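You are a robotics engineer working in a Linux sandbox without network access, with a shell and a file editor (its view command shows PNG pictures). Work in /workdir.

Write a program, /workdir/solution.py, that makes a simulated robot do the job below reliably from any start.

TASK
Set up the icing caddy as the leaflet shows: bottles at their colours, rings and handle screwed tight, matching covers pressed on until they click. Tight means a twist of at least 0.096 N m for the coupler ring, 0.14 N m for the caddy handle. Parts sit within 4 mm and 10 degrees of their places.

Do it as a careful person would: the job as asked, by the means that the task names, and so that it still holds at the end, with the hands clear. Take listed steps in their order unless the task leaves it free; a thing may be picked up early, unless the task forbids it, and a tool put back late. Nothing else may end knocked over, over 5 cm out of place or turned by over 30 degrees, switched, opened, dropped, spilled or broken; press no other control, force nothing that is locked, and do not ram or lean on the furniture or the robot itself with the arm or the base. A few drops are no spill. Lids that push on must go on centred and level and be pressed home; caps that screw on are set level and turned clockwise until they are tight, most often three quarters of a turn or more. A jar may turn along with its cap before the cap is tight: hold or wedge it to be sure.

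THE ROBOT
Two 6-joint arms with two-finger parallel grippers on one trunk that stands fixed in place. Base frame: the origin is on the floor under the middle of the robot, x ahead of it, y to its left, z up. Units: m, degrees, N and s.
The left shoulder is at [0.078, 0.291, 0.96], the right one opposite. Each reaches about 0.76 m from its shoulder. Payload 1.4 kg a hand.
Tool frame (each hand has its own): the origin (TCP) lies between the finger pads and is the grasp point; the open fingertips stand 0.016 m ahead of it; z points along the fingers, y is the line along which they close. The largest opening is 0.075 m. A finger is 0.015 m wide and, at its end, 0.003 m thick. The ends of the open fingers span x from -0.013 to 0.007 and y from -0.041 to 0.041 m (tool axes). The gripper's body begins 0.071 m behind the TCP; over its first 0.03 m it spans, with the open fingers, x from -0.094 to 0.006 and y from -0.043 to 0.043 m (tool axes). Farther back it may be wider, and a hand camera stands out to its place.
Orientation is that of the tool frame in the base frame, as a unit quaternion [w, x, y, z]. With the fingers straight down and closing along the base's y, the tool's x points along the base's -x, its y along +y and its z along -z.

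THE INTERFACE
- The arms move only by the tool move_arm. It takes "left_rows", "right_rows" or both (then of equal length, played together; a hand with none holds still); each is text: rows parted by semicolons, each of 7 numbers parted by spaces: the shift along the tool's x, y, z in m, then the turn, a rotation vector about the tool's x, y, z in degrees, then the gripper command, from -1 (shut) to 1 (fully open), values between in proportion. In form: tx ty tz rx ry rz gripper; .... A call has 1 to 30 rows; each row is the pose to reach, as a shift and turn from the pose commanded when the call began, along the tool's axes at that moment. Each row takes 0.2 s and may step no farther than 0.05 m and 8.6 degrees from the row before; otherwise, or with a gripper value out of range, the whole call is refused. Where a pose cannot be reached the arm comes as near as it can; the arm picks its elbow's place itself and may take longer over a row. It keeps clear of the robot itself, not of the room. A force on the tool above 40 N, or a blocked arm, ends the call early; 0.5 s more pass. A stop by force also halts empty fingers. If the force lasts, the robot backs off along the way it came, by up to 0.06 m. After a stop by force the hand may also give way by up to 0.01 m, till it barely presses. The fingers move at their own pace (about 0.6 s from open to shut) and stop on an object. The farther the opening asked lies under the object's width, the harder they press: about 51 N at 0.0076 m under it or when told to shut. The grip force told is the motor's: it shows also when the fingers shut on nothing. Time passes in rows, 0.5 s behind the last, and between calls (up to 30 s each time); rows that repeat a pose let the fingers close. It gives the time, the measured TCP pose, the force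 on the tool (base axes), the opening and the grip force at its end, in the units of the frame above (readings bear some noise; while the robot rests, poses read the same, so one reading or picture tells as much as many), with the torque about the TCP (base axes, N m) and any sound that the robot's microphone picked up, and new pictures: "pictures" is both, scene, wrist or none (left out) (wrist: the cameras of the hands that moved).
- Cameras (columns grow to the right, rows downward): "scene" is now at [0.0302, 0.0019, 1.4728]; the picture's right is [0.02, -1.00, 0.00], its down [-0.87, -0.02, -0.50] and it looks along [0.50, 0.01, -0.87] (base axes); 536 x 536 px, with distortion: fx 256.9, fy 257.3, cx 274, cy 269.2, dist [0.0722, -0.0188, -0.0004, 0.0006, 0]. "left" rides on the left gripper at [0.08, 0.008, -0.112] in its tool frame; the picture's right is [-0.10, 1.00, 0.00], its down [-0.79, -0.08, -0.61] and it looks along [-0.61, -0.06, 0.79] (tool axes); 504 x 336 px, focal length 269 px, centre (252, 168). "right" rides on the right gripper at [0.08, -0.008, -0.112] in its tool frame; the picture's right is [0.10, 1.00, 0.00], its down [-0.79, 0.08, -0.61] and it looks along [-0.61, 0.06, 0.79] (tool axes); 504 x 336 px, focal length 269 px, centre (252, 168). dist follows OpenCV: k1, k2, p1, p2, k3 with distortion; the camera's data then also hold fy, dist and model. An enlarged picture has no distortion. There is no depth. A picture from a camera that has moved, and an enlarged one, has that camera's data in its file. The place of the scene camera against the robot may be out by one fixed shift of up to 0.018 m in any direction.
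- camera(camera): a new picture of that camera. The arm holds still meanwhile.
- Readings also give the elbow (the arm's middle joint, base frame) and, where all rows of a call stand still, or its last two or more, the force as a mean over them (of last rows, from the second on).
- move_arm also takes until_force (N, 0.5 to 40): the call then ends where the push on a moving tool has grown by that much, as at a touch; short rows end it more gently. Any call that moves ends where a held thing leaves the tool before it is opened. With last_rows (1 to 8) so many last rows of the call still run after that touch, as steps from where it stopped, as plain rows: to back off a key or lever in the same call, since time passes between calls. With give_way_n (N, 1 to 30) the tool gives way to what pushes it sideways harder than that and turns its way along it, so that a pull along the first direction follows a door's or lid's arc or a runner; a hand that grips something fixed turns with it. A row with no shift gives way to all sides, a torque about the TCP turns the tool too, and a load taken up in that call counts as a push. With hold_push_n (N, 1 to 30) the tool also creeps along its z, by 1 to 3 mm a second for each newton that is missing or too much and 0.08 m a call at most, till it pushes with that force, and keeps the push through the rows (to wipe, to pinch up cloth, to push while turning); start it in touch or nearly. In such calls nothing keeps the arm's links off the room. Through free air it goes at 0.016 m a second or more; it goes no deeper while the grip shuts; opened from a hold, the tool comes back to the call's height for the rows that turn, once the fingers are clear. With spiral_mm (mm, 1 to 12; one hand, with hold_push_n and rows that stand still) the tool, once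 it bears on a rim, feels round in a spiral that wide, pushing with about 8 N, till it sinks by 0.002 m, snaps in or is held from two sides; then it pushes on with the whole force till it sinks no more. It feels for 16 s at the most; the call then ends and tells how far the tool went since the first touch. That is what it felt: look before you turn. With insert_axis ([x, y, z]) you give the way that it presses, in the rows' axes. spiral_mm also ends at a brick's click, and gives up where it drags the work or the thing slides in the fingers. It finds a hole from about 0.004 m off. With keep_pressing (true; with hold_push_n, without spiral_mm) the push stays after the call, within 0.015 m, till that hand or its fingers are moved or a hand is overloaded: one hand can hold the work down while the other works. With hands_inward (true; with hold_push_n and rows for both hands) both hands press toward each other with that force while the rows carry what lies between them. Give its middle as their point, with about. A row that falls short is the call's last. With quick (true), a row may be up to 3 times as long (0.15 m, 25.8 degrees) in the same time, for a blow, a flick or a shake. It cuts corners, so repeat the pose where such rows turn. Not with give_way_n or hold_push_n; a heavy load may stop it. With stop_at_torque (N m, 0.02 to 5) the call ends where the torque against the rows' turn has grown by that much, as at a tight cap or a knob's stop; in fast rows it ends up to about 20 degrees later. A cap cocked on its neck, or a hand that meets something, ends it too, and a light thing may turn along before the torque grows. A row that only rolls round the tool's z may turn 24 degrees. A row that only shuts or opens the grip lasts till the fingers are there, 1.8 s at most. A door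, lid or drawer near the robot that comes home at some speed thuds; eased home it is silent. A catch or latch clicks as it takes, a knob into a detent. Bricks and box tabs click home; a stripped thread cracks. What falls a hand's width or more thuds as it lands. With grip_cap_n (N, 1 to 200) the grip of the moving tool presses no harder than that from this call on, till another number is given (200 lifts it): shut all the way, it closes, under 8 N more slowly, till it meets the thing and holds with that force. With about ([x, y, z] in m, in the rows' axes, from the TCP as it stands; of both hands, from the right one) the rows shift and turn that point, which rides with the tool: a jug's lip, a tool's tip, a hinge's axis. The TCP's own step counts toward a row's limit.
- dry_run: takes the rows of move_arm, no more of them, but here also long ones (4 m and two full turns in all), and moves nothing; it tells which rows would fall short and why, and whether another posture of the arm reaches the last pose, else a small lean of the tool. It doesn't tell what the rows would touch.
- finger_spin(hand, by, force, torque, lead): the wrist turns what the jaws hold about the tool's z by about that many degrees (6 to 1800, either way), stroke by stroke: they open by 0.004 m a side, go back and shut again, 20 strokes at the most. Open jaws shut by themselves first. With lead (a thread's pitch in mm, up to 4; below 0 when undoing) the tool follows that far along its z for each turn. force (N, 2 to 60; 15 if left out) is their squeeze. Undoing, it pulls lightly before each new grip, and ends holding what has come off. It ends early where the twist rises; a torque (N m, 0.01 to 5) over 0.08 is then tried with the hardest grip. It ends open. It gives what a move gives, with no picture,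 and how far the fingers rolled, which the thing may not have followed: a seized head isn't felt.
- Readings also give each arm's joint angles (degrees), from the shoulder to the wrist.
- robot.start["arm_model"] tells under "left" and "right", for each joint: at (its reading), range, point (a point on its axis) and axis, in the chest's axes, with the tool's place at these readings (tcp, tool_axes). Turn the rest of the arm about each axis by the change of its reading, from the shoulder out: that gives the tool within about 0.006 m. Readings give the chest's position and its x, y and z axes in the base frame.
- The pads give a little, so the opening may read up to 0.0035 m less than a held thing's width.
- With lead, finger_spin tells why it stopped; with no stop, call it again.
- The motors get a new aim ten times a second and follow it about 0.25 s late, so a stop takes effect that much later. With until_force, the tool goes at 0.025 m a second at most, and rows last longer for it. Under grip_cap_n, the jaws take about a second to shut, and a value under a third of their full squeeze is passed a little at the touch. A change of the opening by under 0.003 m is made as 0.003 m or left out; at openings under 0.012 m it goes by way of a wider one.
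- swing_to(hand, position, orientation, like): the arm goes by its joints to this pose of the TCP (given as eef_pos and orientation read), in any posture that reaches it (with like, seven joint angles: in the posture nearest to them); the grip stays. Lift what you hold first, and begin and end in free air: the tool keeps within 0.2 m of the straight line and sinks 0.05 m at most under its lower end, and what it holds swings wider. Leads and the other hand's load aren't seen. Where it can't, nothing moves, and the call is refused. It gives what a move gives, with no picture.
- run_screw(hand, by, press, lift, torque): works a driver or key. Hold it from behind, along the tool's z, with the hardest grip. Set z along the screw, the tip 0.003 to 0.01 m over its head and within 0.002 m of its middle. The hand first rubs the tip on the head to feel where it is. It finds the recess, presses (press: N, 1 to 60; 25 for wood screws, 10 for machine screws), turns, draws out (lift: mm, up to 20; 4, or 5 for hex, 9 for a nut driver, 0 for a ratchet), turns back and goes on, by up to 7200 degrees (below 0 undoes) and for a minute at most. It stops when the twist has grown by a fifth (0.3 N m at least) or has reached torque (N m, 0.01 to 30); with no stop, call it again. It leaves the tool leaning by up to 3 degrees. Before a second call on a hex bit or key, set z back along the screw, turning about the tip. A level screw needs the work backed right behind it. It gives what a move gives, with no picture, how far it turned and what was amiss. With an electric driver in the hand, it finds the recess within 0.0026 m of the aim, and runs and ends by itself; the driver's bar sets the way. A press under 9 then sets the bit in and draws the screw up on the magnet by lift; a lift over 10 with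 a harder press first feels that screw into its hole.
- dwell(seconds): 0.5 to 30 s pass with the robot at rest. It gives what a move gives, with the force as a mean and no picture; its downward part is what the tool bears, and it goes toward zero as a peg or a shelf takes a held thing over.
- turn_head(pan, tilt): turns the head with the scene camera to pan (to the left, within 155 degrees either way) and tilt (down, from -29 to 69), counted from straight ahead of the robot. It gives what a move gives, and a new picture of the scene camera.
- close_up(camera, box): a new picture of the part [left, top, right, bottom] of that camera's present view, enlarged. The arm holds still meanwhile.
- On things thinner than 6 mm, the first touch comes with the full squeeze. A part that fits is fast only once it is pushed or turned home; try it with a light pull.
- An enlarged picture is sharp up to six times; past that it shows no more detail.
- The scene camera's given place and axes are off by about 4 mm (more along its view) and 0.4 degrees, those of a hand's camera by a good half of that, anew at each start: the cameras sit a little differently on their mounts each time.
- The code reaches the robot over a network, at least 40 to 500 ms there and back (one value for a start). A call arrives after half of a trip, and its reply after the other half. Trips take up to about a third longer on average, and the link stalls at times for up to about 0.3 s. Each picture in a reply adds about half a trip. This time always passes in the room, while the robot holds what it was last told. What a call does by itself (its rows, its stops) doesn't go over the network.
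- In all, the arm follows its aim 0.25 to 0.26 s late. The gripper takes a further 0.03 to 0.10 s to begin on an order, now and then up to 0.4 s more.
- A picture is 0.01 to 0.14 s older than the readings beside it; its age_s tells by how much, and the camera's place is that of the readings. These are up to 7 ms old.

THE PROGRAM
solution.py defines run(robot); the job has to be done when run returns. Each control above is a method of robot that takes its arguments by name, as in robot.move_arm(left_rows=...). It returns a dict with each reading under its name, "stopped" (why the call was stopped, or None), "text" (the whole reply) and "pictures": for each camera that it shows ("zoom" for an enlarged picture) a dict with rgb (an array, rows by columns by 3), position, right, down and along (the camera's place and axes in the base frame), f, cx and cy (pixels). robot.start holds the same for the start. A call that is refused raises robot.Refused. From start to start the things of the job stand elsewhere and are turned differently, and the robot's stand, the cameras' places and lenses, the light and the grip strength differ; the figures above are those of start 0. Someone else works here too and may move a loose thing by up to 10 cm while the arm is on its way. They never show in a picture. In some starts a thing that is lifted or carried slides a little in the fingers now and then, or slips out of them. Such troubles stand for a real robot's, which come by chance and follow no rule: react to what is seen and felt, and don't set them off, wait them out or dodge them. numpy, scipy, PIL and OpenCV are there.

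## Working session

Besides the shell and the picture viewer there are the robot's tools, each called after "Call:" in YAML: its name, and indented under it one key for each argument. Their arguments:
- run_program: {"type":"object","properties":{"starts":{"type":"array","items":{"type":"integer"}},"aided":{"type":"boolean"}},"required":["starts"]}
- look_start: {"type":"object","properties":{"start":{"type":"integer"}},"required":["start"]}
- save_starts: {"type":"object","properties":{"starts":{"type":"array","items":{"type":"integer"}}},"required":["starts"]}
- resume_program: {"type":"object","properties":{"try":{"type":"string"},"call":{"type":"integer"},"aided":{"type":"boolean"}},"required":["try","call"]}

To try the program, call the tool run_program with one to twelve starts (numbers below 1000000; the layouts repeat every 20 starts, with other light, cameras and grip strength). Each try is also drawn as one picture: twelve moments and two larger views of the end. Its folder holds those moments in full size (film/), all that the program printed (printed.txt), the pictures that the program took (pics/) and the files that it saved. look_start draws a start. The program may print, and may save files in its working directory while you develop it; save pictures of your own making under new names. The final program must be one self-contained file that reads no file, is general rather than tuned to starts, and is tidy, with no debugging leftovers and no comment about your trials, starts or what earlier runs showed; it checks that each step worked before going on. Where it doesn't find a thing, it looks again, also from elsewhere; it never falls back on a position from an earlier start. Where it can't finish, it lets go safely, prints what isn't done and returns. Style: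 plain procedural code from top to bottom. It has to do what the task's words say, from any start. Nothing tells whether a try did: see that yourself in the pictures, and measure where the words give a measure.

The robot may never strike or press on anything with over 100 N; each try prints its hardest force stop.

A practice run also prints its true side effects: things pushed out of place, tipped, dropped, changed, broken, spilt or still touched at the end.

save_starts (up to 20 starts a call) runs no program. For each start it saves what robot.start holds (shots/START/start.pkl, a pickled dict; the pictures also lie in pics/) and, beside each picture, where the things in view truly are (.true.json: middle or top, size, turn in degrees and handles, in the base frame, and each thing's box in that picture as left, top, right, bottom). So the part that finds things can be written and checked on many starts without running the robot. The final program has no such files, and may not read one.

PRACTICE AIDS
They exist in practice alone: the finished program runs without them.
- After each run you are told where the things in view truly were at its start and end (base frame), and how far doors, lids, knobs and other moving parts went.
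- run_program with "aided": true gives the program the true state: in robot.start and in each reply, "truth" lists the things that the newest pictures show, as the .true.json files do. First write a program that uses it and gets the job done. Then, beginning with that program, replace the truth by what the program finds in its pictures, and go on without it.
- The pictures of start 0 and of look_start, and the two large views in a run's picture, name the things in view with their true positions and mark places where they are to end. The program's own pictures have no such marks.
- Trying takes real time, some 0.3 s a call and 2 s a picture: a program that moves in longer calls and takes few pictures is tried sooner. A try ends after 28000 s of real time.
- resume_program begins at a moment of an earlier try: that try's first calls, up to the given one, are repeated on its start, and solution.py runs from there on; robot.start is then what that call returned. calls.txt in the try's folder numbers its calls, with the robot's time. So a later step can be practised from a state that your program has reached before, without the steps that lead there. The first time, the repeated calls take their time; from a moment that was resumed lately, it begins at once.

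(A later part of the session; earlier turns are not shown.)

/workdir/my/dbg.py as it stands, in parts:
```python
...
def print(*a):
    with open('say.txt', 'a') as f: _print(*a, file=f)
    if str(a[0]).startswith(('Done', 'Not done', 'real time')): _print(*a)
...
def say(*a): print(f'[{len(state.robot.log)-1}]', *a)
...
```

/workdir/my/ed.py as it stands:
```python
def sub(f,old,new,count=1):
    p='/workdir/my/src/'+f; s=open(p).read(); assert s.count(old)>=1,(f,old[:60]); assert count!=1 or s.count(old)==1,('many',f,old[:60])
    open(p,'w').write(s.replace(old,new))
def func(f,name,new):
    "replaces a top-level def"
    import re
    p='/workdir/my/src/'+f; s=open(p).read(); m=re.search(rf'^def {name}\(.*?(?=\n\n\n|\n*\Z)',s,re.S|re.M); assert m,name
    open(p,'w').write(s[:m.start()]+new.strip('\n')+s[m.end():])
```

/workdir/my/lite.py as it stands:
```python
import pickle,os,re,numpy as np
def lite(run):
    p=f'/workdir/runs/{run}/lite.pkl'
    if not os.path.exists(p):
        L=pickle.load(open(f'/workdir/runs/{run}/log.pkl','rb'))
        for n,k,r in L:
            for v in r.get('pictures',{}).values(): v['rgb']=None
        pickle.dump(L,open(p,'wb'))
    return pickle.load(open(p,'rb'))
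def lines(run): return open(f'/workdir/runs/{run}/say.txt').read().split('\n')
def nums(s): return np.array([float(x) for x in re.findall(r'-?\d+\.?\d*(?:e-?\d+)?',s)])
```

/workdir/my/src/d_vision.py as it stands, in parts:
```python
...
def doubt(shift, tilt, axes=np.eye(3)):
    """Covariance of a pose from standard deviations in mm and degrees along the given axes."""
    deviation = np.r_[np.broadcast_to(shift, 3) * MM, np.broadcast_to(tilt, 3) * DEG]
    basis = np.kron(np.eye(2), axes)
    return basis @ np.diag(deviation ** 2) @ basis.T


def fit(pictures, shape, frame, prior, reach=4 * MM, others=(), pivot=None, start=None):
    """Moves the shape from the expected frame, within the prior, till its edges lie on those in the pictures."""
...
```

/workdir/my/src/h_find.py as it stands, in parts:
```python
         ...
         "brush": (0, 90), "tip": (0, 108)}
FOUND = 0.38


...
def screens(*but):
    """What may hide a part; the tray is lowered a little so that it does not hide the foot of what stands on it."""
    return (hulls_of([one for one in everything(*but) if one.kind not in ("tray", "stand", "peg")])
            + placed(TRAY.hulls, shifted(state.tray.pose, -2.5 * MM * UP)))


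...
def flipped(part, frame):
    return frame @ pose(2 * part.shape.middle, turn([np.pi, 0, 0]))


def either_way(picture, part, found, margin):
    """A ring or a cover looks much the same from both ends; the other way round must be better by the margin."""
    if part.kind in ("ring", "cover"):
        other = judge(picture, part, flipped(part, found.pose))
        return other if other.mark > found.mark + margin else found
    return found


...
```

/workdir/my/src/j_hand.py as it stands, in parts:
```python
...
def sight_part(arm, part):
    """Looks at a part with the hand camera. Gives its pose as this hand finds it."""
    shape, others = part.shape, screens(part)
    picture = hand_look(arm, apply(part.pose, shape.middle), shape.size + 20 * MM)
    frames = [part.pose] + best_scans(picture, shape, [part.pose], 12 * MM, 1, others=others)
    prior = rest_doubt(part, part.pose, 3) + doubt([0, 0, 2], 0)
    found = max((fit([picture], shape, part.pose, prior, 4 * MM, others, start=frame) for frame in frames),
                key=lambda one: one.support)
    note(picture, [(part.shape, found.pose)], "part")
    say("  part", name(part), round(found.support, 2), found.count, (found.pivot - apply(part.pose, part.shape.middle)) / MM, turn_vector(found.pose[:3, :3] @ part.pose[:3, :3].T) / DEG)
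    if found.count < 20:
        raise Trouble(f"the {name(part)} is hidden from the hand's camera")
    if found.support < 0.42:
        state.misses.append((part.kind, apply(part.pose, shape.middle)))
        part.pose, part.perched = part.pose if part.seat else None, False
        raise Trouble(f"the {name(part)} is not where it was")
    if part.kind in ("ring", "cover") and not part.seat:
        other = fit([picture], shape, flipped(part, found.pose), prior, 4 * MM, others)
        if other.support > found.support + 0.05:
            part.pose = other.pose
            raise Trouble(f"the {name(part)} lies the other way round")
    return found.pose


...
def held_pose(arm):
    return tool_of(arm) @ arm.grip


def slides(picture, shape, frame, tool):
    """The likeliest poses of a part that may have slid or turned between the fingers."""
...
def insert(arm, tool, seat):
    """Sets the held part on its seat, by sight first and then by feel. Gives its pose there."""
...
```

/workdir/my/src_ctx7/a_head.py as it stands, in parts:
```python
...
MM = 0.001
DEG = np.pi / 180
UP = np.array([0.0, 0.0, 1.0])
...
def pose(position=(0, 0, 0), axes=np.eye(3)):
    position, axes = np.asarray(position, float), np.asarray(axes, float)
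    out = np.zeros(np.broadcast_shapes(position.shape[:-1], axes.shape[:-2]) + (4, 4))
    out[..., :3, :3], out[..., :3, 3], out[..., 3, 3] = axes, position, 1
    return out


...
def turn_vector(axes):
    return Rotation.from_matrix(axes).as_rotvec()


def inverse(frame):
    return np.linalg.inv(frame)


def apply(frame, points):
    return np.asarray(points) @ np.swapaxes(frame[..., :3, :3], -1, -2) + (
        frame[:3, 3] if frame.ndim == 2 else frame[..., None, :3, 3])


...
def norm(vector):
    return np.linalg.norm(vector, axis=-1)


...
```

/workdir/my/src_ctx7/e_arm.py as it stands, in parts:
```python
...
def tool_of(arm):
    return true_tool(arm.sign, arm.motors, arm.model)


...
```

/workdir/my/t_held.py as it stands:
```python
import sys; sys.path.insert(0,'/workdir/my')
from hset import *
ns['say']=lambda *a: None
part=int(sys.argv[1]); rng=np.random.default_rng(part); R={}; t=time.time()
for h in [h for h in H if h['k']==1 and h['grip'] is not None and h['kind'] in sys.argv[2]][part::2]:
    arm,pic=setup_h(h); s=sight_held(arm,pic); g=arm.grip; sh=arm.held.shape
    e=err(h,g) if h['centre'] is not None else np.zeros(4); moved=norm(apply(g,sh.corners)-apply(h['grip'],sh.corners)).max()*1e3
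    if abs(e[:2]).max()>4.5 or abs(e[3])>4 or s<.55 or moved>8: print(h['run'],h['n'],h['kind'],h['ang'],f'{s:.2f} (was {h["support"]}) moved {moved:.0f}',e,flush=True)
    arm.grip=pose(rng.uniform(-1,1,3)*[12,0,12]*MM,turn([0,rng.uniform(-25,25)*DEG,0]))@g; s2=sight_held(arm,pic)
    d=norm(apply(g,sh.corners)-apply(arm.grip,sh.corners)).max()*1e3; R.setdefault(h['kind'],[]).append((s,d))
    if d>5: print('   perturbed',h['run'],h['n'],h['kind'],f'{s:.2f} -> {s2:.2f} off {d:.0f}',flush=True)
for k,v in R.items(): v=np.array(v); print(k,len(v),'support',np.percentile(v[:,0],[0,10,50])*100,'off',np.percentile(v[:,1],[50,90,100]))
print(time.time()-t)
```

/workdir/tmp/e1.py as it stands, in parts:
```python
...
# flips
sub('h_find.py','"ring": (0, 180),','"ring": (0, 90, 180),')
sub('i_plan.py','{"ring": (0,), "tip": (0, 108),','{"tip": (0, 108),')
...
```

```bash
cd /workdir; cat > tmp/e5.py <<'EOF'
import sys; sys.path.insert(0,'/workdir/my')
from ed import *
func('j_hand.py','sight_held','''
def sight_held(arm, picture):
    """Measures how the part lies in the fingers: it can slide and turn between them, but hardly sideways."""
    shape, tool, others, expected = arm.held.shape, tool_of(arm), screens(), held_pose(arm)
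    prior = doubt([2, 0.7, 2], [0.7, 2, 0.7], tool[:3, :3])

    def refine(start, reach):
        return fit([picture], shape, start, prior, reach, others, tool[:3, 3])

    def merit(one):
        """A change of distance is believed less readily: a glossy rim makes a part look narrower than it is."""
        now, before = (norm(apply(frame, shape.middle) - picture.pose[:3, 3]) for frame in (one.pose, expected))
        return one.support - min(0.02 * abs(now - before) / MM, 0.12) + 0.03 * (one is found)

    found = refine(expected, 4 * MM)
    if found.support < 0.7:
        fits = [refine(refine(start, 3 * MM).pose, 2 * MM) for start in slides(picture, shape, expected, tool)]
        found = max([found] + fits, key=merit)
    change = inverse(tool) @ found.pose @ inverse(arm.grip)
    say("  held", round(found.support, 2), found.count, 1, change[:3, 3] / MM, turn_vector(change[:3, :3]) / DEG)
    if found.support > 0.4:
        arm.grip = inverse(tool) @ found.pose
    return found.support
''')
EOF
python3 tmp/e5.py; export OMP_NUM_THREADS=1; (timeout 570 python3 my/t_held.py 0 bottle,brush,tip,cover,ring > tmp/o0.txt 2>&1 &); timeout 570 python3 my/t_held.py 1 bottle,brush,tip,cover,ring > tmp/o1.txt 2>&1; sleep 5; cat tmp/o0.txt tmp/o1.txt | grep -v "off [567]$"
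```

```text
027_start18 401 tip 140 0.62 (was 0.63) moved 8 [ 4.7  3.4 -1.7 11. ]
027_start18 1370 cover 60 0.81 (was 0.81) moved 2 [ 32.9 -62.2 -57.5   2.2]
027_start2 380 tip 70 0.55 (was 0.56) moved 2 [-3.7  2.  -1.  -5.3]
   perturbed 027_start2 380 tip 0.55 -> 0.63 off 8
   perturbed 027_start2 570 tip 0.67 -> 0.59 off 13
   perturbed 027_start6 97 brush 0.73 -> 0.73 off 9
   perturbed 027_start7 96 brush 0.71 -> 0.64 off 16
027_start8 94 brush 30 0.74 (was 0.68) moved 12 [ 9.9 -1.1  0.4 11. ]
   perturbed 027_start8 94 brush 0.74 -> 0.71 off 24
027_start8 172 bottle 40 0.67 (was 0.56) moved 2 [ 4.7 -0.8 -0.1  1.8]
   perturbed 030_start11 90 brush 0.77 -> 0.67 off 9
   perturbed 030_start11 464 tip 0.67 -> 0.64 off 14
   perturbed 030_start11 1224 cover 0.81 -> 0.81 off 13
   perturbed 030_start13 87 brush 0.74 -> 0.70 off 12
030_start13 321 tip -110 0.72 (was 0.61) moved 4 [-2.6  0.3  1.2  6.8]
030_start19 279 tip 40 0.71 (was 0.67) moved 2 [ 0.7  0.9 -1.6  5. ]
030_start26 102 brush 30 0.72 (was 0.59) moved 7 [ 6.2 -1.4 -1.3  4.3]
   perturbed 030_start26 161 bottle 0.57 -> 0.65 off 9
   perturbed 030_start26 291 bottle 0.55 -> 0.63 off 8
   perturbed 030_start27 89 brush 0.76 -> 0.69 off 21
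   perturbed 030_start27 225 bottle 0.64 -> 0.63 off 9
030_start27 336 tip 140 0.59 (was 0.6) moved 14 [-0.   6.3  0.6 22.3]
   perturbed 030_start27 336 tip 0.59 -> 0.53 off 17
   perturbed 030_start29 94 brush 0.76 -> 0.71 off 14
030_start4 96 brush 30 0.77 (was 0.68) moved 6 [ 5.  -1.6 -0.   2.7]
   perturbed 030_start4 96 brush 0.77 -> 0.71 off 20
030_start4 222 bottle 40 0.65 (was 0.48) moved 28 [ 5.6  0.4 -0.1  3.7]
   perturbed 030_start4 388 bottle 0.66 -> 0.62 off 11
   perturbed 030_start5 88 brush 0.80 -> 0.70 off 19
brush 14 support [70.9 72.2 76.1] off [10.6 20.3 23.9]
bottle 55 support [55.1 61.1 67.8] off [ 1.7  7.  11.5]
tip 51 support [54.6 66.2 71.3] off [ 1.1  6.7 16.6]
ring 31 support [70.  70.5 74. ] off [0.2 0.6 1.2]
cover 34 support [69.  74.5 79.9] off [ 0.3  3.1 12.8]
204.19795274734497
   perturbed 027_start0 213 bottle 0.63 -> 0.57 off 12
   perturbed 027_start10 395 tip 0.70 -> 0.62 off 10
   perturbed 027_start10 500 tip 0.70 -> 0.65 off 13
   perturbed 027_start12 93 brush 0.70 -> 0.71 off 8
027_start12 303 tip 40 0.72 (was 0.68) moved 3 [ 1.4 -5.  -1.4 -0.3]
027_start14 1228 cover -50 0.53 (was 0.54) moved 6 [ -14.8   -1.    -2.5 -164.9]
   perturbed 027_start14 1228 cover 0.53 -> 0.52 off 19
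   perturbed 027_start18 539 tip 0.64 -> 0.67 off 11
   perturbed 027_start2 95 brush 0.76 -> 0.68 off 17
   perturbed 027_start2 149 bottle 0.60 -> 0.54 off 13
027_start2 319 tip 30 0.72 (was 0.72) moved 3 [ 1.5  1.1 -0.7  4.8]
   perturbed 027_start3 98 brush 0.77 -> 0.70 off 10
027_start6 127 bottle 50 0.67 (was 0.67) moved 6 [0.1 1.8 0.5 5.7]
   perturbed 027_start6 127 bottle 0.67 -> 0.69 off 9
027_start6 242 bottle -90 0.71 (was 0.62) moved 10 [-2.4  0.9  1.5  1.4]
   perturbed 027_start9 243 tip 0.71 -> 0.65 off 13
   perturbed 030_start11 495 tip 0.80 -> 0.67 off 8
   perturbed 030_start13 234 tip 0.71 -> 0.62 off 22
030_start13 1070 cover -50 0.65 (was 0.52) moved 3 [  -3.1   -0.2    0.4 -168.7]
030_start16 197 bottle 50 0.66 (was 0.48) moved 9 [1.6 0.6 0.3 2.5]
030_start19 234 tip 50 0.71 (was 0.61) moved 6 [0.6 1.2 0.3 6.4]
   perturbed 030_start19 364 tip 0.73 -> 0.70 off 12
030_start19 1186 cover 40 0.83 (was 0.83) moved 1 [-56.2 -19.2 -72.6   0.7]
030_start26 1269 cover -40 0.65 (was 0.59) moved 19 [  -2.8    0.3    1.1 -167.8]
   perturbed 030_start26 1269 cover 0.65 -> 0.56 off 18
030_start26 1416 cover 70 0.83 (was 0.84) moved 3 [ 14.6 -47.2 -79.7   0.5]
   perturbed 030_start27 118 bottle 0.67 -> 0.57 off 15
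   perturbed 030_start29 1018 cover 0.82 -> 0.82 off 20
030_start4 122 bottle 40 0.47 (was 0.41) moved 3 [-15.1 -33.5   0.5  -2.4]
   perturbed 030_start4 122 bottle 0.47 -> 0.68 off 37
bottle 56 support [46.8 63.  68.6] off [ 2.   7.  37.5]
tip 54 support [60.4 67.9 71.5] off [ 1.3  9.5 22. ]
ring 32 support [67.6 71.1 74.1] off [0.1 0.4 0.8]
cover 33 support [53.3 65.5 80.9] off [ 0.1  3.  19.6]
brush 9 support [69.7 70.1 73.6] off [ 5.3 11.6 17.1]
200.25887632369995
```

```bash
cd /workdir; cat > tmp/e6.py <<'EOF'
import sys; sys.path.insert(0,'/workdir/my')
from ed import *
func('j_hand.py','sight_held','''
def sight_held(arm, picture):
    """Measures how the part lies in the fingers: it can slide and turn between them, but hardly sideways."""
    part, tool, others, expected = arm.held, tool_of(arm), screens(), held_pose(arm)
    prior = doubt([2, 0.7, 2], [0.7, 2, 0.7], tool[:3, :3])

    def refine(start, reach, slack=1):
        return fit([picture], part.shape, start, slack * prior, reach, others, tool[:3, 3])

    def distances(frame):
        return np.sort(norm(apply(frame, [0 * UP, part.shape.height * UP]) - picture.pose[:3, 3]))

    def merit(one):
        """A change of distance is believed less readily: a glossy rim makes a part look narrower than it is."""
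        change = abs(distances(one.pose) - distances(expected)).max()
        return one.support - min(0.015 * change / MM, 0.11) + 0.03 * (one is found)

    found = refine(expected, 4 * MM)
    if found.support < 0.7:
        starts = [expected] + [flipped(part, expected)] * (part.kind in TWO_FACED)
        starts = [start for frame in starts for start in slides(picture, part.shape, frame, tool)]
        found = max([found] + [refine(refine(start, 3 * MM, 4).pose, 2 * MM) for start in starts], key=merit)
    change = inverse(tool) @ found.pose @ inverse(arm.grip)
    say("  held", round(found.support, 2), found.count, 1, change[:3, 3] / MM, turn_vector(change[:3, :3]) / DEG)
    if found.support > 0.4:
        arm.grip = inverse(tool) @ found.pose
    return found.support
''')
sub('h_find.py','FOUND = 0.38\n','TWO_FACED = ("ring", "cover")\nFOUND = 0.38\n')
sub('h_find.py','if part.kind in ("ring", "cover"):','if part.kind in TWO_FACED:')
sub('j_hand.py','if part.kind in ("ring", "cover") and not part.seat:','if part.kind in TWO_FACED and not part.seat:')
EOF
python3 tmp/e6.py; export OMP_NUM_THREADS=1; (timeout 570 python3 my/t_held.py 0 bottle,brush,tip,cover,ring > tmp/o0.txt 2>&1 &); timeout 570 python3 my/t_held.py 1 bottle,brush,tip,cover,ring > tmp/o1.txt 2>&1; sleep 15; cat tmp/o0.txt tmp/o1.txt | grep -v "perturbed"; cat tmp/o0.txt tmp/o1.txt | grep "perturbed" | grep -v brush | grep -vE "off [0-9]$"
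```

```text
027_start10 189 bottle 100 0.53 (was 0.51) moved 2 [ 1.9 -2.8  0.5  1.5]
027_start18 1370 cover 60 0.81 (was 0.81) moved 2 [ 32.9 -62.2 -57.5   2.2]
027_start2 380 tip 70 0.55 (was 0.56) moved 2 [-3.7  2.  -1.  -5.3]
027_start6 637 tip 70 0.61 (was 0.56) moved 3 [-2.8  2.4  1.3 -6. ]
027_start8 94 brush 30 0.76 (was 0.68) moved 8 [ 5.5 -1.7  0.4  3.1]
027_start8 172 bottle 40 0.67 (was 0.56) moved 2 [ 4.7 -0.8 -0.1  1.8]
030_start11 154 bottle 40 0.66 (was 0.43) moved 5 [ 6.1 -0.9 -0.9 -2.2]
030_start13 321 tip -110 0.73 (was 0.61) moved 4 [-2.4  0.3  1.4  6.6]
030_start19 279 tip 40 0.71 (was 0.67) moved 2 [ 0.7  0.9 -1.6  5.5]
030_start26 161 bottle 40 0.64 (was 0.52) moved 8 [ 7.6  3.  -0.9  0.5]
030_start27 336 tip 140 0.64 (was 0.6) moved 6 [5.2 1.8 1.5 7.1]
030_start4 222 bottle 40 0.65 (was 0.48) moved 28 [ 5.6  0.4 -0.1  3.7]
brush 14 support [71.5 72.8 76.1] off [ 4.2 11.1 20.8]
bottle 55 support [52.7 61.6 67.9] off [ 1.6  4.8 15. ]
tip 51 support [54.6 64.7 71.3] off [ 0.9  7.1 14.6]
ring 31 support [70.  70.5 74. ] off [0.1 0.2 1.2]
cover 34 support [69.6 74.5 79.9] off [ 0.3  4.  16. ]
237.6400146484375
027_start12 303 tip 40 0.71 (was 0.68) moved 3 [ 1.5 -5.  -1.4 -0.4]
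027_start14 1228 cover -50 0.55 (was 0.54) moved 7 [ -15.2   -1.1   -2.5 -164.6]
027_start6 242 bottle -90 0.72 (was 0.62) moved 10 [-2.1  1.1  1.3  1.1]
027_start7 501 tip 140 0.60 (was 0.64) moved 11 [ 4.6  5.6  1.8 24.9]
030_start13 1070 cover -50 0.65 (was 0.52) moved 3 [  -2.7   -0.2    0.4 -168.5]
030_start16 197 bottle 50 0.66 (was 0.48) moved 9 [1.6 0.6 0.3 2.5]
030_start19 234 tip 50 0.71 (was 0.61) moved 6 [0.6 1.2 0.3 6.2]
030_start19 1186 cover 40 0.83 (was 0.83) moved 1 [-56.2 -19.2 -72.6   0.7]
030_start26 1269 cover -40 0.70 (was 0.59) moved 64 [-0.6 -0.5  1.1  0.3]
030_start26 1416 cover 70 0.83 (was 0.84) moved 3 [ 14.6 -47.2 -79.7   0.5]
030_start4 122 bottle 40 0.67 (was 0.41) moved 37 [ 2.9 -2.8  0.8  3.7]
bottle 56 support [58.6 63.7 67.4] off [ 1.5  6.8 12.5]
tip 54 support [59.8 68.3 71.4] off [ 1.3  6.2 13.2]
ring 32 support [67.6 71.1 74.1] off [0.1 0.3 0.6]
cover 33 support [54.6 68.  80.9] off [ 0.2  3.  50.4]
brush 9 support [69.7 70.1 74. ] off [ 3.5 10.5 11.6]
242.3682050704956
   perturbed 027_start10 365 tip 0.69 -> 0.65 off 15
   perturbed 030_start11 1224 cover 0.81 -> 0.81 off 16
   perturbed 030_start13 1237 cover 0.76 -> 0.76 off 13
   perturbed 030_start19 204 bottle 0.62 -> 0.58 off 10
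   perturbed 030_start19 1053 cover 0.81 -> 0.82 off 13
   perturbed 030_start27 336 tip 0.64 -> 0.56 off 13
   perturbed 030_start4 388 bottle 0.66 -> 0.56 off 15
   perturbed 030_start5 302 tip 0.72 -> 0.74 off 11
   perturbed 027_start0 213 bottle 0.63 -> 0.57 off 12
   perturbed 027_start10 395 tip 0.70 -> 0.62 off 10
   perturbed 027_start14 1228 cover 0.55 -> 0.52 off 20
   perturbed 027_start18 539 tip 0.71 -> 0.70 off 13
   perturbed 027_start2 149 bottle 0.60 -> 0.54 off 13
   perturbed 027_start9 243 tip 0.71 -> 0.71 off 11
   perturbed 030_start13 1070 cover 0.65 -> 0.65 off 50
   perturbed 030_start29 1018 cover 0.82 -> 0.82 off 10
   perturbed 030_start5 264 tip 0.76 -> 0.69 off 10
```

```bash
cd /workdir; cat > tmp/t_l.py <<'EOF'
import sys; sys.path.insert(0,'/workdir/my')
from lite import *
L=lite(sys.argv[1]); side=sys.argv[2]; nm=sys.argv[3]
for rng in sys.argv[4:]:
  a,b=map(int,rng.split('-'))
  for n in range(a,b+1):
    name,k,r=L[n]; T=[(t['centre'],t['tilt']) for t in r.get('truth') or [] if nm in t['name']] if r.get('pictures') else ''
    if side+'_eef_pos' in r: print(n,name,len(k.get(side+'_rows','').split(';')),round(r['t'],1),np.array(r[side+'_eef_pos'])*1e3,'w',r[side+'_gripper_width'],'g',r[side+'_grip_force'],'F',r[side+'_contact_force'],r['stopped'],r.get('heard',''),T)
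    else: print(n,name,T)
EOF
python3 tmp/t_l.py 030_start4 left "yellow icing" 117-122;  python3 tmp/t_l.py 030_start4 left "green icing" 214-222; grep -A6 "PLAN green bottle" runs/030_start4/say.txt | cut -c1-140 | head -20
```

```text
117 close_up [([0.53, 0.21, 0.821], 0)]
118 move_arm 26 337.8 [530.8 210.1 816.9] w 0.0605 g 0.0 F [0.4, 0.1, -0.7] None  
119 move_arm 1 339.5 [530.7 210.5 816.6] w 0.0393 g 31.3 F [-0.3, -1.0, -0.6] None  
120 move_arm 7 341.7 [530.5 208.9 852.2] w 0.039 g 29.7 F [1.7, -1.1, -2.6] None  
121 move_arm 28 348.6 [515.2 -62.6 863.4] w 0.0387 g 31.4 F [-2.2, 3.6, -2.1] None  
122 close_up [([0.515, -0.063, 0.831], 3)]
214 close_up [([0.642, 0.124, 0.809], 0)]
215 move_arm 27 590.3 [626.1 120.8 813.2] w 0.06 g 0.0 F [1.1, -1.0, 0.7] None  
216 move_arm 14 593.8 [628.7 118.4 815.9] w 0.06 g 0.0 F [1.1, 0.2, 0.3] None  
217 move_arm 14 597.4 [626.9 119.7 812.4] w 0.06 g 0.1 F [-3.9, 1.9, -0.2] None  
218 move_arm 1 598.9 [626.2 119.7 812.4] w 0.0408 g 31.1 F [2.5, -1.2, 0.1] None  
219 move_arm 7 601.0 [625.9 121.3 843.9] w 0.0405 g 31.3 F [-2.2, 1.3, -2.9] None  
220 move_arm 17 605.5 [512.3  58.7 876.1] w 0.0398 g 31.5 F [4.6, -2.5, -1.2] None  
221 move_arm 23 610.8 [429.8  25.8 863.2] w 0.0395 g 31.5 F [-0.7, 0.5, -1.8] None  
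222 close_up [([0.427, 0.004, 0.859], 1)]
[191] PLAN green bottle left 40 4.4 1 [ 21.  62.  51.  32. 113.  30.] [ 27.  39.  90.  32.  53. -62.]
[195]   part green bottle 0.4 215 [-4.22 -0.63 -4.82] [-0.17 -0.09 -1.89]
Setback: the green bottle is not where it was.
=== CHECKPOINT 195 bottle green t 557
[198]   caddy 0.77 455 [-0.05 -0.02  0.  ] -0.0
[210] search green bottle 0.44 (array([0.63, 0.13, 0.77]), np.float64(0.0))
[210] PLAN green bottle left 40 5.9 1 [ 21.  62.  51.  32. 113.  30.] [ 27.  39.  90.  32.  53. -62.]
[214]   part green bottle 0.45 212 [-3.62  1.1  -5.4 ] [-0.24 -0.15 -1.83]
[217]   reach 2 [-0.99 -0.68 -2.26] 0.49
[218]   width 40.8 41.0
[222]   held 0.48 164 7 [-3.14 -1.45  2.23] [-0.99 -7.98  0.02]
[222]   seat 0.72 259 [-0.19 -0.89  0.88]
[225]   reach 2 [ 2.26 -2.58  5.67] 1.76
--
[515] PLAN green bottle right 20 3.7 1 [ 42.  30. 106.  38.  70. -76.] [ 39.  47.  71.  46.  75. -44.]
[519]   part green bottle 0.76 266 [-2.62  3.31  0.71] [0.36 0.22 0.07]
[522]   reach 2 [ 0.57 -0.14 -0.78] 0.31
[523]   width 39.3 41.0
[526]   held 0.65 196 1 [-1.26  0.81  1.31] [0.48 1.45 0.19]
[526]   seat 0.74 95 [-0.77  1.64  0.2 ]
```

```bash
cd /workdir; for r in runs/030_start*; do awk -v r=${r#runs/} '/PLAN|SCREW/{k=$0} /  width /{ d=$3-$4; if (d>-0.2 || d<-2.6) print r, substr(k,1,50), $0}' $r/say.txt; done | cut -c1-150 | head -30; sed -n '/CHECKPOINT .* cover/,$p' runs/030_start16/say.txt | grep -v -E "caddy|search|check|around" | cut -c1-150 | head -48
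```

```text
030_start11 [455] PLAN tip right -100 13.5 2 [  2.  22. 127.   [460]   width 25.8 23.6
030_start11 [552] SCREW ring right 40 120 [558]   width 37.4 37.4
030_start11 [552] SCREW ring right 40 120 [569]   width 37.7 37.4
030_start11 [552] SCREW ring right 40 120 [584]   width 37.4 37.4
030_start11 [552] SCREW ring right 40 120 [599]   width 37.4 37.4
030_start11 [552] SCREW ring right 40 120 [613]   width 37.4 37.4
030_start11 [552] SCREW ring right 40 120 [627]   width 37.4 37.4
030_start11 [552] SCREW ring right 40 120 [641]   width 37.4 37.4
030_start11 [552] SCREW ring right 40 120 [655]   width 37.4 37.4
030_start11 [552] SCREW ring right 40 120 [669]   width 37.4 37.4
030_start11 [552] SCREW ring right 40 120 [693]   width 37.4 37.4
030_start11 [734] SCREW ring right 30 135 [739]   width 37.4 37.4
030_start11 [734] SCREW ring right 30 135 [750]   width 37.4 37.4
030_start11 [734] SCREW ring right 30 135 [781]   width 37.4 37.4
030_start11 [734] SCREW ring right 30 135 [811]   width 37.4 37.4
030_start11 [734] SCREW ring right 30 135 [841]   width 37.4 37.4
030_start11 [734] SCREW ring right 30 135 [866]   width 37.4 37.4
030_start11 [1068] SCREW ring right 30 195 [1074]   width 37.4 37.4
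030_start11 [1068] SCREW ring right 30 195 [1195]   width 37.7 37.4
030_start11 [1400] PLAN handle right 60 3.7 1 [53. 48. 67.  3. [1407]   width 30.7 30.6
030_start11 [1431] SCREW handle right 40 135 [1437]   width 31.0 30.6
030_start11 [1431] SCREW handle right 40 135 [1448]   width 30.7 30.6
030_start11 [1431] SCREW handle right 40 135 [1464]   width 31.0 30.6
030_start11 [1431] SCREW handle right 40 135 [1479]   width 30.7 30.6
030_start11 [1431] SCREW handle right 40 135 [1494]   width 31.0 30.6
030_start11 [1431] SCREW handle right 40 135 [1509]   width 30.7 30.6
030_start11 [1431] SCREW handle right 40 135 [1524]   width 31.0 30.6
030_start11 [1431] SCREW handle right 40 135 [1539]   width 30.7 30.6
030_start11 [1431] SCREW handle right 40 135 [1554]   width 31.0 30.6
030_start11 [1431] SCREW handle right 40 135 [1569]   width 30.7 30.6
=== CHECKPOINT 1148 cover red t 2669
[1154] PLAN red cover right 50 4.4 1 [-14.  66.  59.  60.  51.  78.] [35. 31. 89.  8. 94.  3.]
[1158]   part red cover 0.77 90 [-2.74 -2.3  -0.86] [ 0.43 -0.03  0.62]
[1160]   reach 1 [-0.76  1.26  0.25] 0.43
[1161]   width 30.0 31.0
[1165]   held 0.75 67 1 [ 1.56 -0.29  1.2 ] [ 0.1  -0.35 -0.12]
[1165]   seat 0.65 93 [ 2.35 -0.75  0.54]
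[1167]   reach 1 [-0.46 -0.2   0.49] 0.32
[1168]   held 0.69 60 1 [-0.39  0.13  0.76] [ 0.13  1.48 -0.16]
[1168]   seat 0.64 93 [ 1.15 -0.87  0.77]
[1171]   reach 2 [-0.01 -0.63  0.87] 0.44
[1172]   lower 25.7 0 [ 0.46  0.4  25.91]
[1173]   lower 0.0 1.5 [-0.52 -1.17 -1.18]
[1174]   lower 0.0 8 [ 0.08 -0.73 -4.6 ]
[1175]   lower 0.0 12 [-1.83 -0.22 -6.53]
  [1176] heard snap
[1176]   lower 0.0 16 [-2.84 -1.08 -8.78]
[1177]   lower 0.0 1 [ 0.59  0.5  -2.76]
[1180]   seat 0.57 105 [-0.58 -1.3   1.19]
[1180]   sits right 0.75 73 [ 2.82  1.39 -2.8 ] 0.2
[1183]   seat 0.74 146 [-0.86 -0.83  0.71]
[1183]   sits scene 0.81 102 [ 0.24 -0.18 -1.41] 0.2
[1183]    TRUTH [([0.516, 0.021, 0.899], -149.0, 0)] believed [516.  12. 915.]
=== CHECKPOINT 1183 cover yellow t 2772
[1187] PLAN yellow cover right 130 9.9 2 [ 16.  52.  78.   9.  73. -20.] [ 48.  55.  72.  12.  82. -10.]
[1191]   part yellow cover 0.71 118 [ 1.87  0.31 -1.93] [-0.66  0.77 -0.41]
[1194]   reach 2 [-2.61 -2.19 -1.08] 0.58
[1195]   width 29.4 31.0
[1199]   held 0.74 104 1 [ 0.54 -0.16 -0.18] [-0.02  0.31 -0.07]
[1201]   reach 1 [ 0.21 -0.75  0.02] 0.29
[1202]   put [-0.96 -0.41  1.34]
=== CHECKPOINT 1206 cover yellow t 2838
[1211] PLAN yellow cover left 60 4.6 1 [ 5. 55. 78. 58. 63. 63.] [40. 33. 95. -9. 99.  5.]
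[1215]   part yellow cover 0.83 71 [-2.85  0.62  0.02] [-1.09  0.63 -0.45]
[1217]   reach 1 [ 0.27 -0.57 -1.02] 0.09
[1218]   width 29.7 31.0
[1222]   held 0.86 53 1 [1.06 0.24 1.2 ] [ 0.13 -0.26 -0.27]
[1222]   seat 0.71 61 [ 1.26  1.04 -0.32]
[1225]   reach 2 [-0.29  0.13 -1.75] 0.57
[1226]   held 0.86 53 1 [-0.02  0.05  0.02] [ 0.03 -0.07 -0.07]
[1226]   seat 0.64 80 [-0.63  2.2   0.85]
[1229]   reach 2 [ 0.01 -1.22 -1.28] 0.36
[1230]   lower 25.7 0 [ 0.93  0.39 26.83]
[1231]   lower 0.0 1.5 [-0.33  0.83 -2.93]
[1232]   lower 0.0 8 [-0.87  0.76 -5.54]
[1233]   lower 0.0 12 [-3.08  0.72 -7.93]
[1234]   lower 0.0 16 [-3.66  1.73 -9.58]
[1235]   lower 0.0 20 [ -5.12   3.82 -13.62]
```

```bash
cd /workdir && wc -l my/src/* && cat my/src/a_head* my/src/b_shapes* my/src/c_kit*
```

```text
   82 my/src/a_head.py
   68 my/src/b_shapes.py
   53 my/src/c_kit.py
  168 my/src/d_vision.py
  221 my/src/e_arm.py
  142 my/src/f_room.py
  110 my/src/g_look.py
  255 my/src/h_find.py
  207 my/src/i_plan.py
  425 my/src/j_hand.py
  154 my/src/k_job.py
 1885 total
"""Sets up the icing caddy: brush, bottles, tips, rings, covers and handle, in the leaflet's order.

All poses are 4 x 4 matrices in metres. The world frame is the base frame as the head camera sees it.
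A part's frame lies in the middle of its foot with z along its axis; the caddy's lies in the middle of its top.
"""
import functools
import itertools
from types import SimpleNamespace as Record

import cv2
import numpy as np
from scipy.optimize import least_squares, linear_sum_assignment
from scipy.sparse.csgraph import dijkstra
from scipy.spatial import ConvexHull
from scipy.spatial.transform import Rotation

MM = 0.001
DEG = np.pi / 180
UP = np.array([0.0, 0.0, 1.0])
SIDES = {"left": 1, "right": -1}

state = Record()


class Trouble(Exception):
    """A step did not work; the caller looks again and tries anew."""


# ---------------------------------------------------------------- poses

def pose(position=(0, 0, 0), axes=np.eye(3)):
    position, axes = np.asarray(position, float), np.asarray(axes, float)
    out = np.zeros(np.broadcast_shapes(position.shape[:-1], axes.shape[:-2]) + (4, 4))
    out[..., :3, :3], out[..., :3, 3], out[..., 3, 3] = axes, position, 1
    return out


def turn(vector):
    vector = np.array(vector, float)
    return Rotation.from_rotvec(vector.reshape(-1, 3)).as_matrix().reshape(vector.shape + (3,))


def turn_vector(axes):
    return Rotation.from_matrix(axes).as_rotvec()


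def inverse(frame):
    return np.linalg.inv(frame)


def apply(frame, points):
    return np.asarray(points) @ np.swapaxes(frame[..., :3, :3], -1, -2) + (
        frame[:3, 3] if frame.ndim == 2 else frame[..., None, :3, 3])


def shifted(frame, shift):
    return pose(shift) @ frame


def turned(frame, vector, pivot):
    axes = turn(vector)
    return pose(pivot - axes @ pivot, axes) @ frame


def unit(vector):
    return vector / (np.linalg.norm(vector, axis=-1, keepdims=True) + 1e-12)


def norm(vector):
    return np.linalg.norm(vector, axis=-1)


def between(a, b):
    """The shortest turn that lays direction a on direction b."""
    axis = np.cross(a, b)
    return unit(axis) * np.arctan2(norm(axis), a @ b)


def tilt_of(frame):
    return np.arccos(np.clip(frame[2, 2], -1, 1))


# ---------------------------------------------------------------- shapes

def sections(rows, count, stretch):
    """Cross-sections (height, half width[, corner radius]) in mm, as rings of points."""
    angle = (np.arange(count) + 0.5) * 2 * np.pi / count
    cos, sin = np.cos(angle), np.sin(angle)
    rings = []
    for row in rows:
        height, half, corner = row[0], row[1], row[-1]
        rings.append(np.column_stack([np.sign(cos) * (half - corner) + corner * cos,
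                                      np.sign(sin) * (half - corner + stretch) + corner * sin,
                                      np.full(count, height)]))
    return np.array(rings) * MM


def strokes(start, end, first, second, sharp, spacing):
    """Samples of straight edges: point, direction, the normals of the two faces, sharpness."""
    length = norm(end - start)
    count = np.maximum(np.round(length / spacing), 1).astype(int)
    edge = np.repeat(np.arange(len(start)), count)
    share = (np.arange(len(edge)) - (np.cumsum(count) - count)[edge] + 0.5) / count[edge]
    table = np.column_stack([start, unit(end - start), first, second, sharp])[edge]
    table[:, :3] += (end - start)[edge] * share[:, None]
    return table[length[edge] > 0.2 * MM]


def loft_edges(rows, stretch, spacing):
    rings = sections(rows, 12 if rows[0][-1] < 1 < rows[0][1] else 40 if rows[0][1] > 6 else 20, stretch)
    following = np.roll(rings, -1, axis=1)
    faces = unit(np.cross(following[1:] - rings[:-1], rings[1:] - following[:-1]))
    caps = np.concatenate([np.broadcast_to(-UP, faces[:1].shape), faces, np.broadcast_to(UP, faces[:1].shape)])
    tables = []
    for edge in ((rings, following, caps[:-1], caps[1:]),
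                 (rings[:-1], rings[1:], np.roll(faces, 1, axis=1), faces)):
        start, end, first, second = (part.reshape(-1, 3) for part in edge)
        tables.append(strokes(start, end, first, second, (first * second).sum(1) < 0.6, spacing))
    return np.vstack(tables)


def mark(height, facing, half, corner=None, centre=(0, 0), stretch=0, spacing=2 * MM):
    """An outline on a level face: the rim of a hole or of a label."""
    count = 4 if corner == 0 else max(16, 4 * int(half * 0.8))
    ring = sections([(height, half, half if corner is None else corner)], count, stretch)[0]
    ring += np.array([*centre, 0]) * MM
    normal = np.tile(UP * facing, (count, 1))
    return strokes(ring, np.roll(ring, -1, axis=0), normal, normal, np.ones(count), spacing)


def hull_planes(points):
    planes = ConvexHull(points).equations
    return planes[np.unique(planes.round(4), axis=0, return_index=True)[1]]


def solid(lofts, marks=(), stretch=0, spacing=2 * MM):
    """A shape made of convex lofts: edges for the cameras, planes and skin points for clearance."""
    edges = np.vstack([loft_edges(rows, stretch, spacing) for rows in lofts] + list(marks))
    pieces = [sections(rows, 12, stretch).reshape(-1, 3) for rows in lofts]
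    skin = edges[np.unique(np.round(edges[:, :3] / (9 * MM)), axis=0, return_index=True)[1], :3]
    low, high = edges[:, 2].min(), edges[:, 2].max()
    middle = np.array([0, 0, (low + high) / 2])
    return Record(edges=edges, pieces=pieces, hulls=[hull_planes(piece) for piece in pieces], skin=skin,
                  corners=np.vstack(pieces), height=high, middle=middle, size=norm(edges[:, :3] - middle).max())


def box(half_x, half_y, low, high, marks=(), spacing=4 * MM):
    return solid([[(low, half_x, 0.1), (high, half_x, 0.1)]], marks, half_y - half_x, spacing)


# ---------------------------------------------------------------- the kit and the gripper (sizes in mm)

SOCKETS = np.array([[42, 42, 0], [42, -42, 0], [-42, 42, 0], [-42, -42, 0]]) * MM
LABELS = SOCKETS * [75 / 42, 1, 0]
BRUSH_HOLE = np.array([-68, 0, 0]) * MM
CADDY_HEIGHT, TRAY_HEIGHT = 32.3 * MM, 12 * MM

CADDY = solid([[(-32.3, 85, 0.1), (0, 85, 0.1)]],
              [mark(0, 1, 23.15, 0, socket[:2] / MM, spacing=4 * MM) for socket in SOCKETS]
              + [mark(0, 1, 6.5, 0, label[:2] / MM, 15.5, 4 * MM) for label in LABELS]
              + [mark(0, 1, 7.25, None, BRUSH_HOLE[:2] / MM, spacing=4 * MM)], spacing=5 * MM)
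CADDY.edges = CADDY.edges[CADDY.edges[:, 2] > -0.1 * MM]
TRAY = box(120, 339.5, -12, 0, spacing=3 * MM)
HOLDER, PEG = box(14.5, 14.5, 0, 20), solid([[(0, 3.3), (14, 3.3)]])
HOLDER_PLACE, PEG_PLACE = np.array([[30, 300, 0], [-75, 300, 0]]) * MM
LEAFLET = box(1.5, 210, 0, 300, spacing=8 * MM)
STAND = box(215, 500, -300, 0, spacing=0.1)

SHAPES = {
    "brush": solid([[(0, 4.8), (74, 4.8)], [(74, 4.8), (81, 5.5), (109, 0.5)]]),
    "bottle": solid([[(0, 19, 5.4), (1.3, 19.95, 6.4), (76.3, 19.95, 6.4), (85.8, 13.9, 11)],
                     [(85.8, 13.9), (99.7, 13.9)], [(99.7, 9.6), (107.7, 9.6), (110.8, 6.4)]], [mark(110.8, 1, 5)]),
    "tip": solid([[(0.1, 12), (12.7, 12), (37.9, 3.95)]],
                 [mark(0.1, 1, 13.9), mark(37.9, 1, 3.4), mark(0, -1, 13.9), mark(0, -1, 10.5)]),
    "ring": solid([[(0, 18.8), (15.4, 18.8), (16.5, 17.8)]], [mark(16.5, 1, 17.8), mark(16.5, 1, 12.35), mark(0, -1, 15)]),
    "cover": solid([[(0, 15.5), (37, 15.5), (40, 13.5)]], [mark(40, 1, 13.5), mark(0, -1, 13.5)]),
    "handle": solid([[(0, 7.45), (134.4, 7.45)], [(134.4, 7.45), (142.7, 15.25), (158, 15.25), (160.4, 14.3), (162, 11.7)]]),
}


def block(rows, spacing):
    """A convex piece of the gripper from rows (z, x from, x to, y from, y to): its planes and its skin."""
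    rows = np.array(rows, float)
    counts = np.ceil([np.ptp(rows[:, 1:3]), np.ptp(rows[:, 3:]), np.ptp(rows[:, 0])] / np.float64(spacing))
    share = np.stack(np.meshgrid(*(np.linspace(0, 1, int(count) + 1) for count in counts)), -1).reshape(-1, 3)
    share = share[(share % 1 == 0).any(1)]
    z, x0, x1, y0, y1 = (rows[0] + share[:, 2:] * (rows[1] - rows[0])).T
    skin = np.column_stack([x0 + share[:, 0] * (x1 - x0), y0 + share[:, 1] * (y1 - y0), z]) * MM
    return Record(planes=hull_planes(skin), skin=skin)


FINGER = [block([(16, -6, 7, 0, 3), (-15, -33, 7, 0, 6)], 6),
          block([(-15, -33, 7, 0, 6), (-48, -70, 7, 0, 18)], 11),
          block([(-48, -70, 7, 0, 18), (-58, -98, 7, 0, 24)], 14),
          block([(-58, -98, 7, 0, 28), (-80, -98, 7, 0, 28)], 22)]
PALM = [block([(-65, -98, 7, -47, 47), (-100, -98, 7, -47, 47)], 13),
        block([(-100, -76, -12, -31, 31), (-205, -76, -12, -31, 31)], 21),
        block([(-121, -12, 78, -14, 14), (-133, -12, 78, -14, 14)], 14)]
CAMERA_PLACE = np.array([90, 0, -125]) * MM
CAMERA_SKIN = apply(pose(CAMERA_PLACE, turn([0, -38 * DEG, 0])), block([(z, -14, 14, -22, 22) for z in (-14, 15)], 15).skin)
# The motor that stands out from the wrist, and the forearm's end, round the wrist's middle.
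WRIST_SKIN = np.vstack([sections([(height, 37) for height in (35, 56, 78, 100)], 12, 0).reshape(-1, 3), [0, 0, 0.1],
                        sections([(-36, 22), (0, 40)], 8, 0).reshape(-1, 3) - [0.074, 0, 0]])
```

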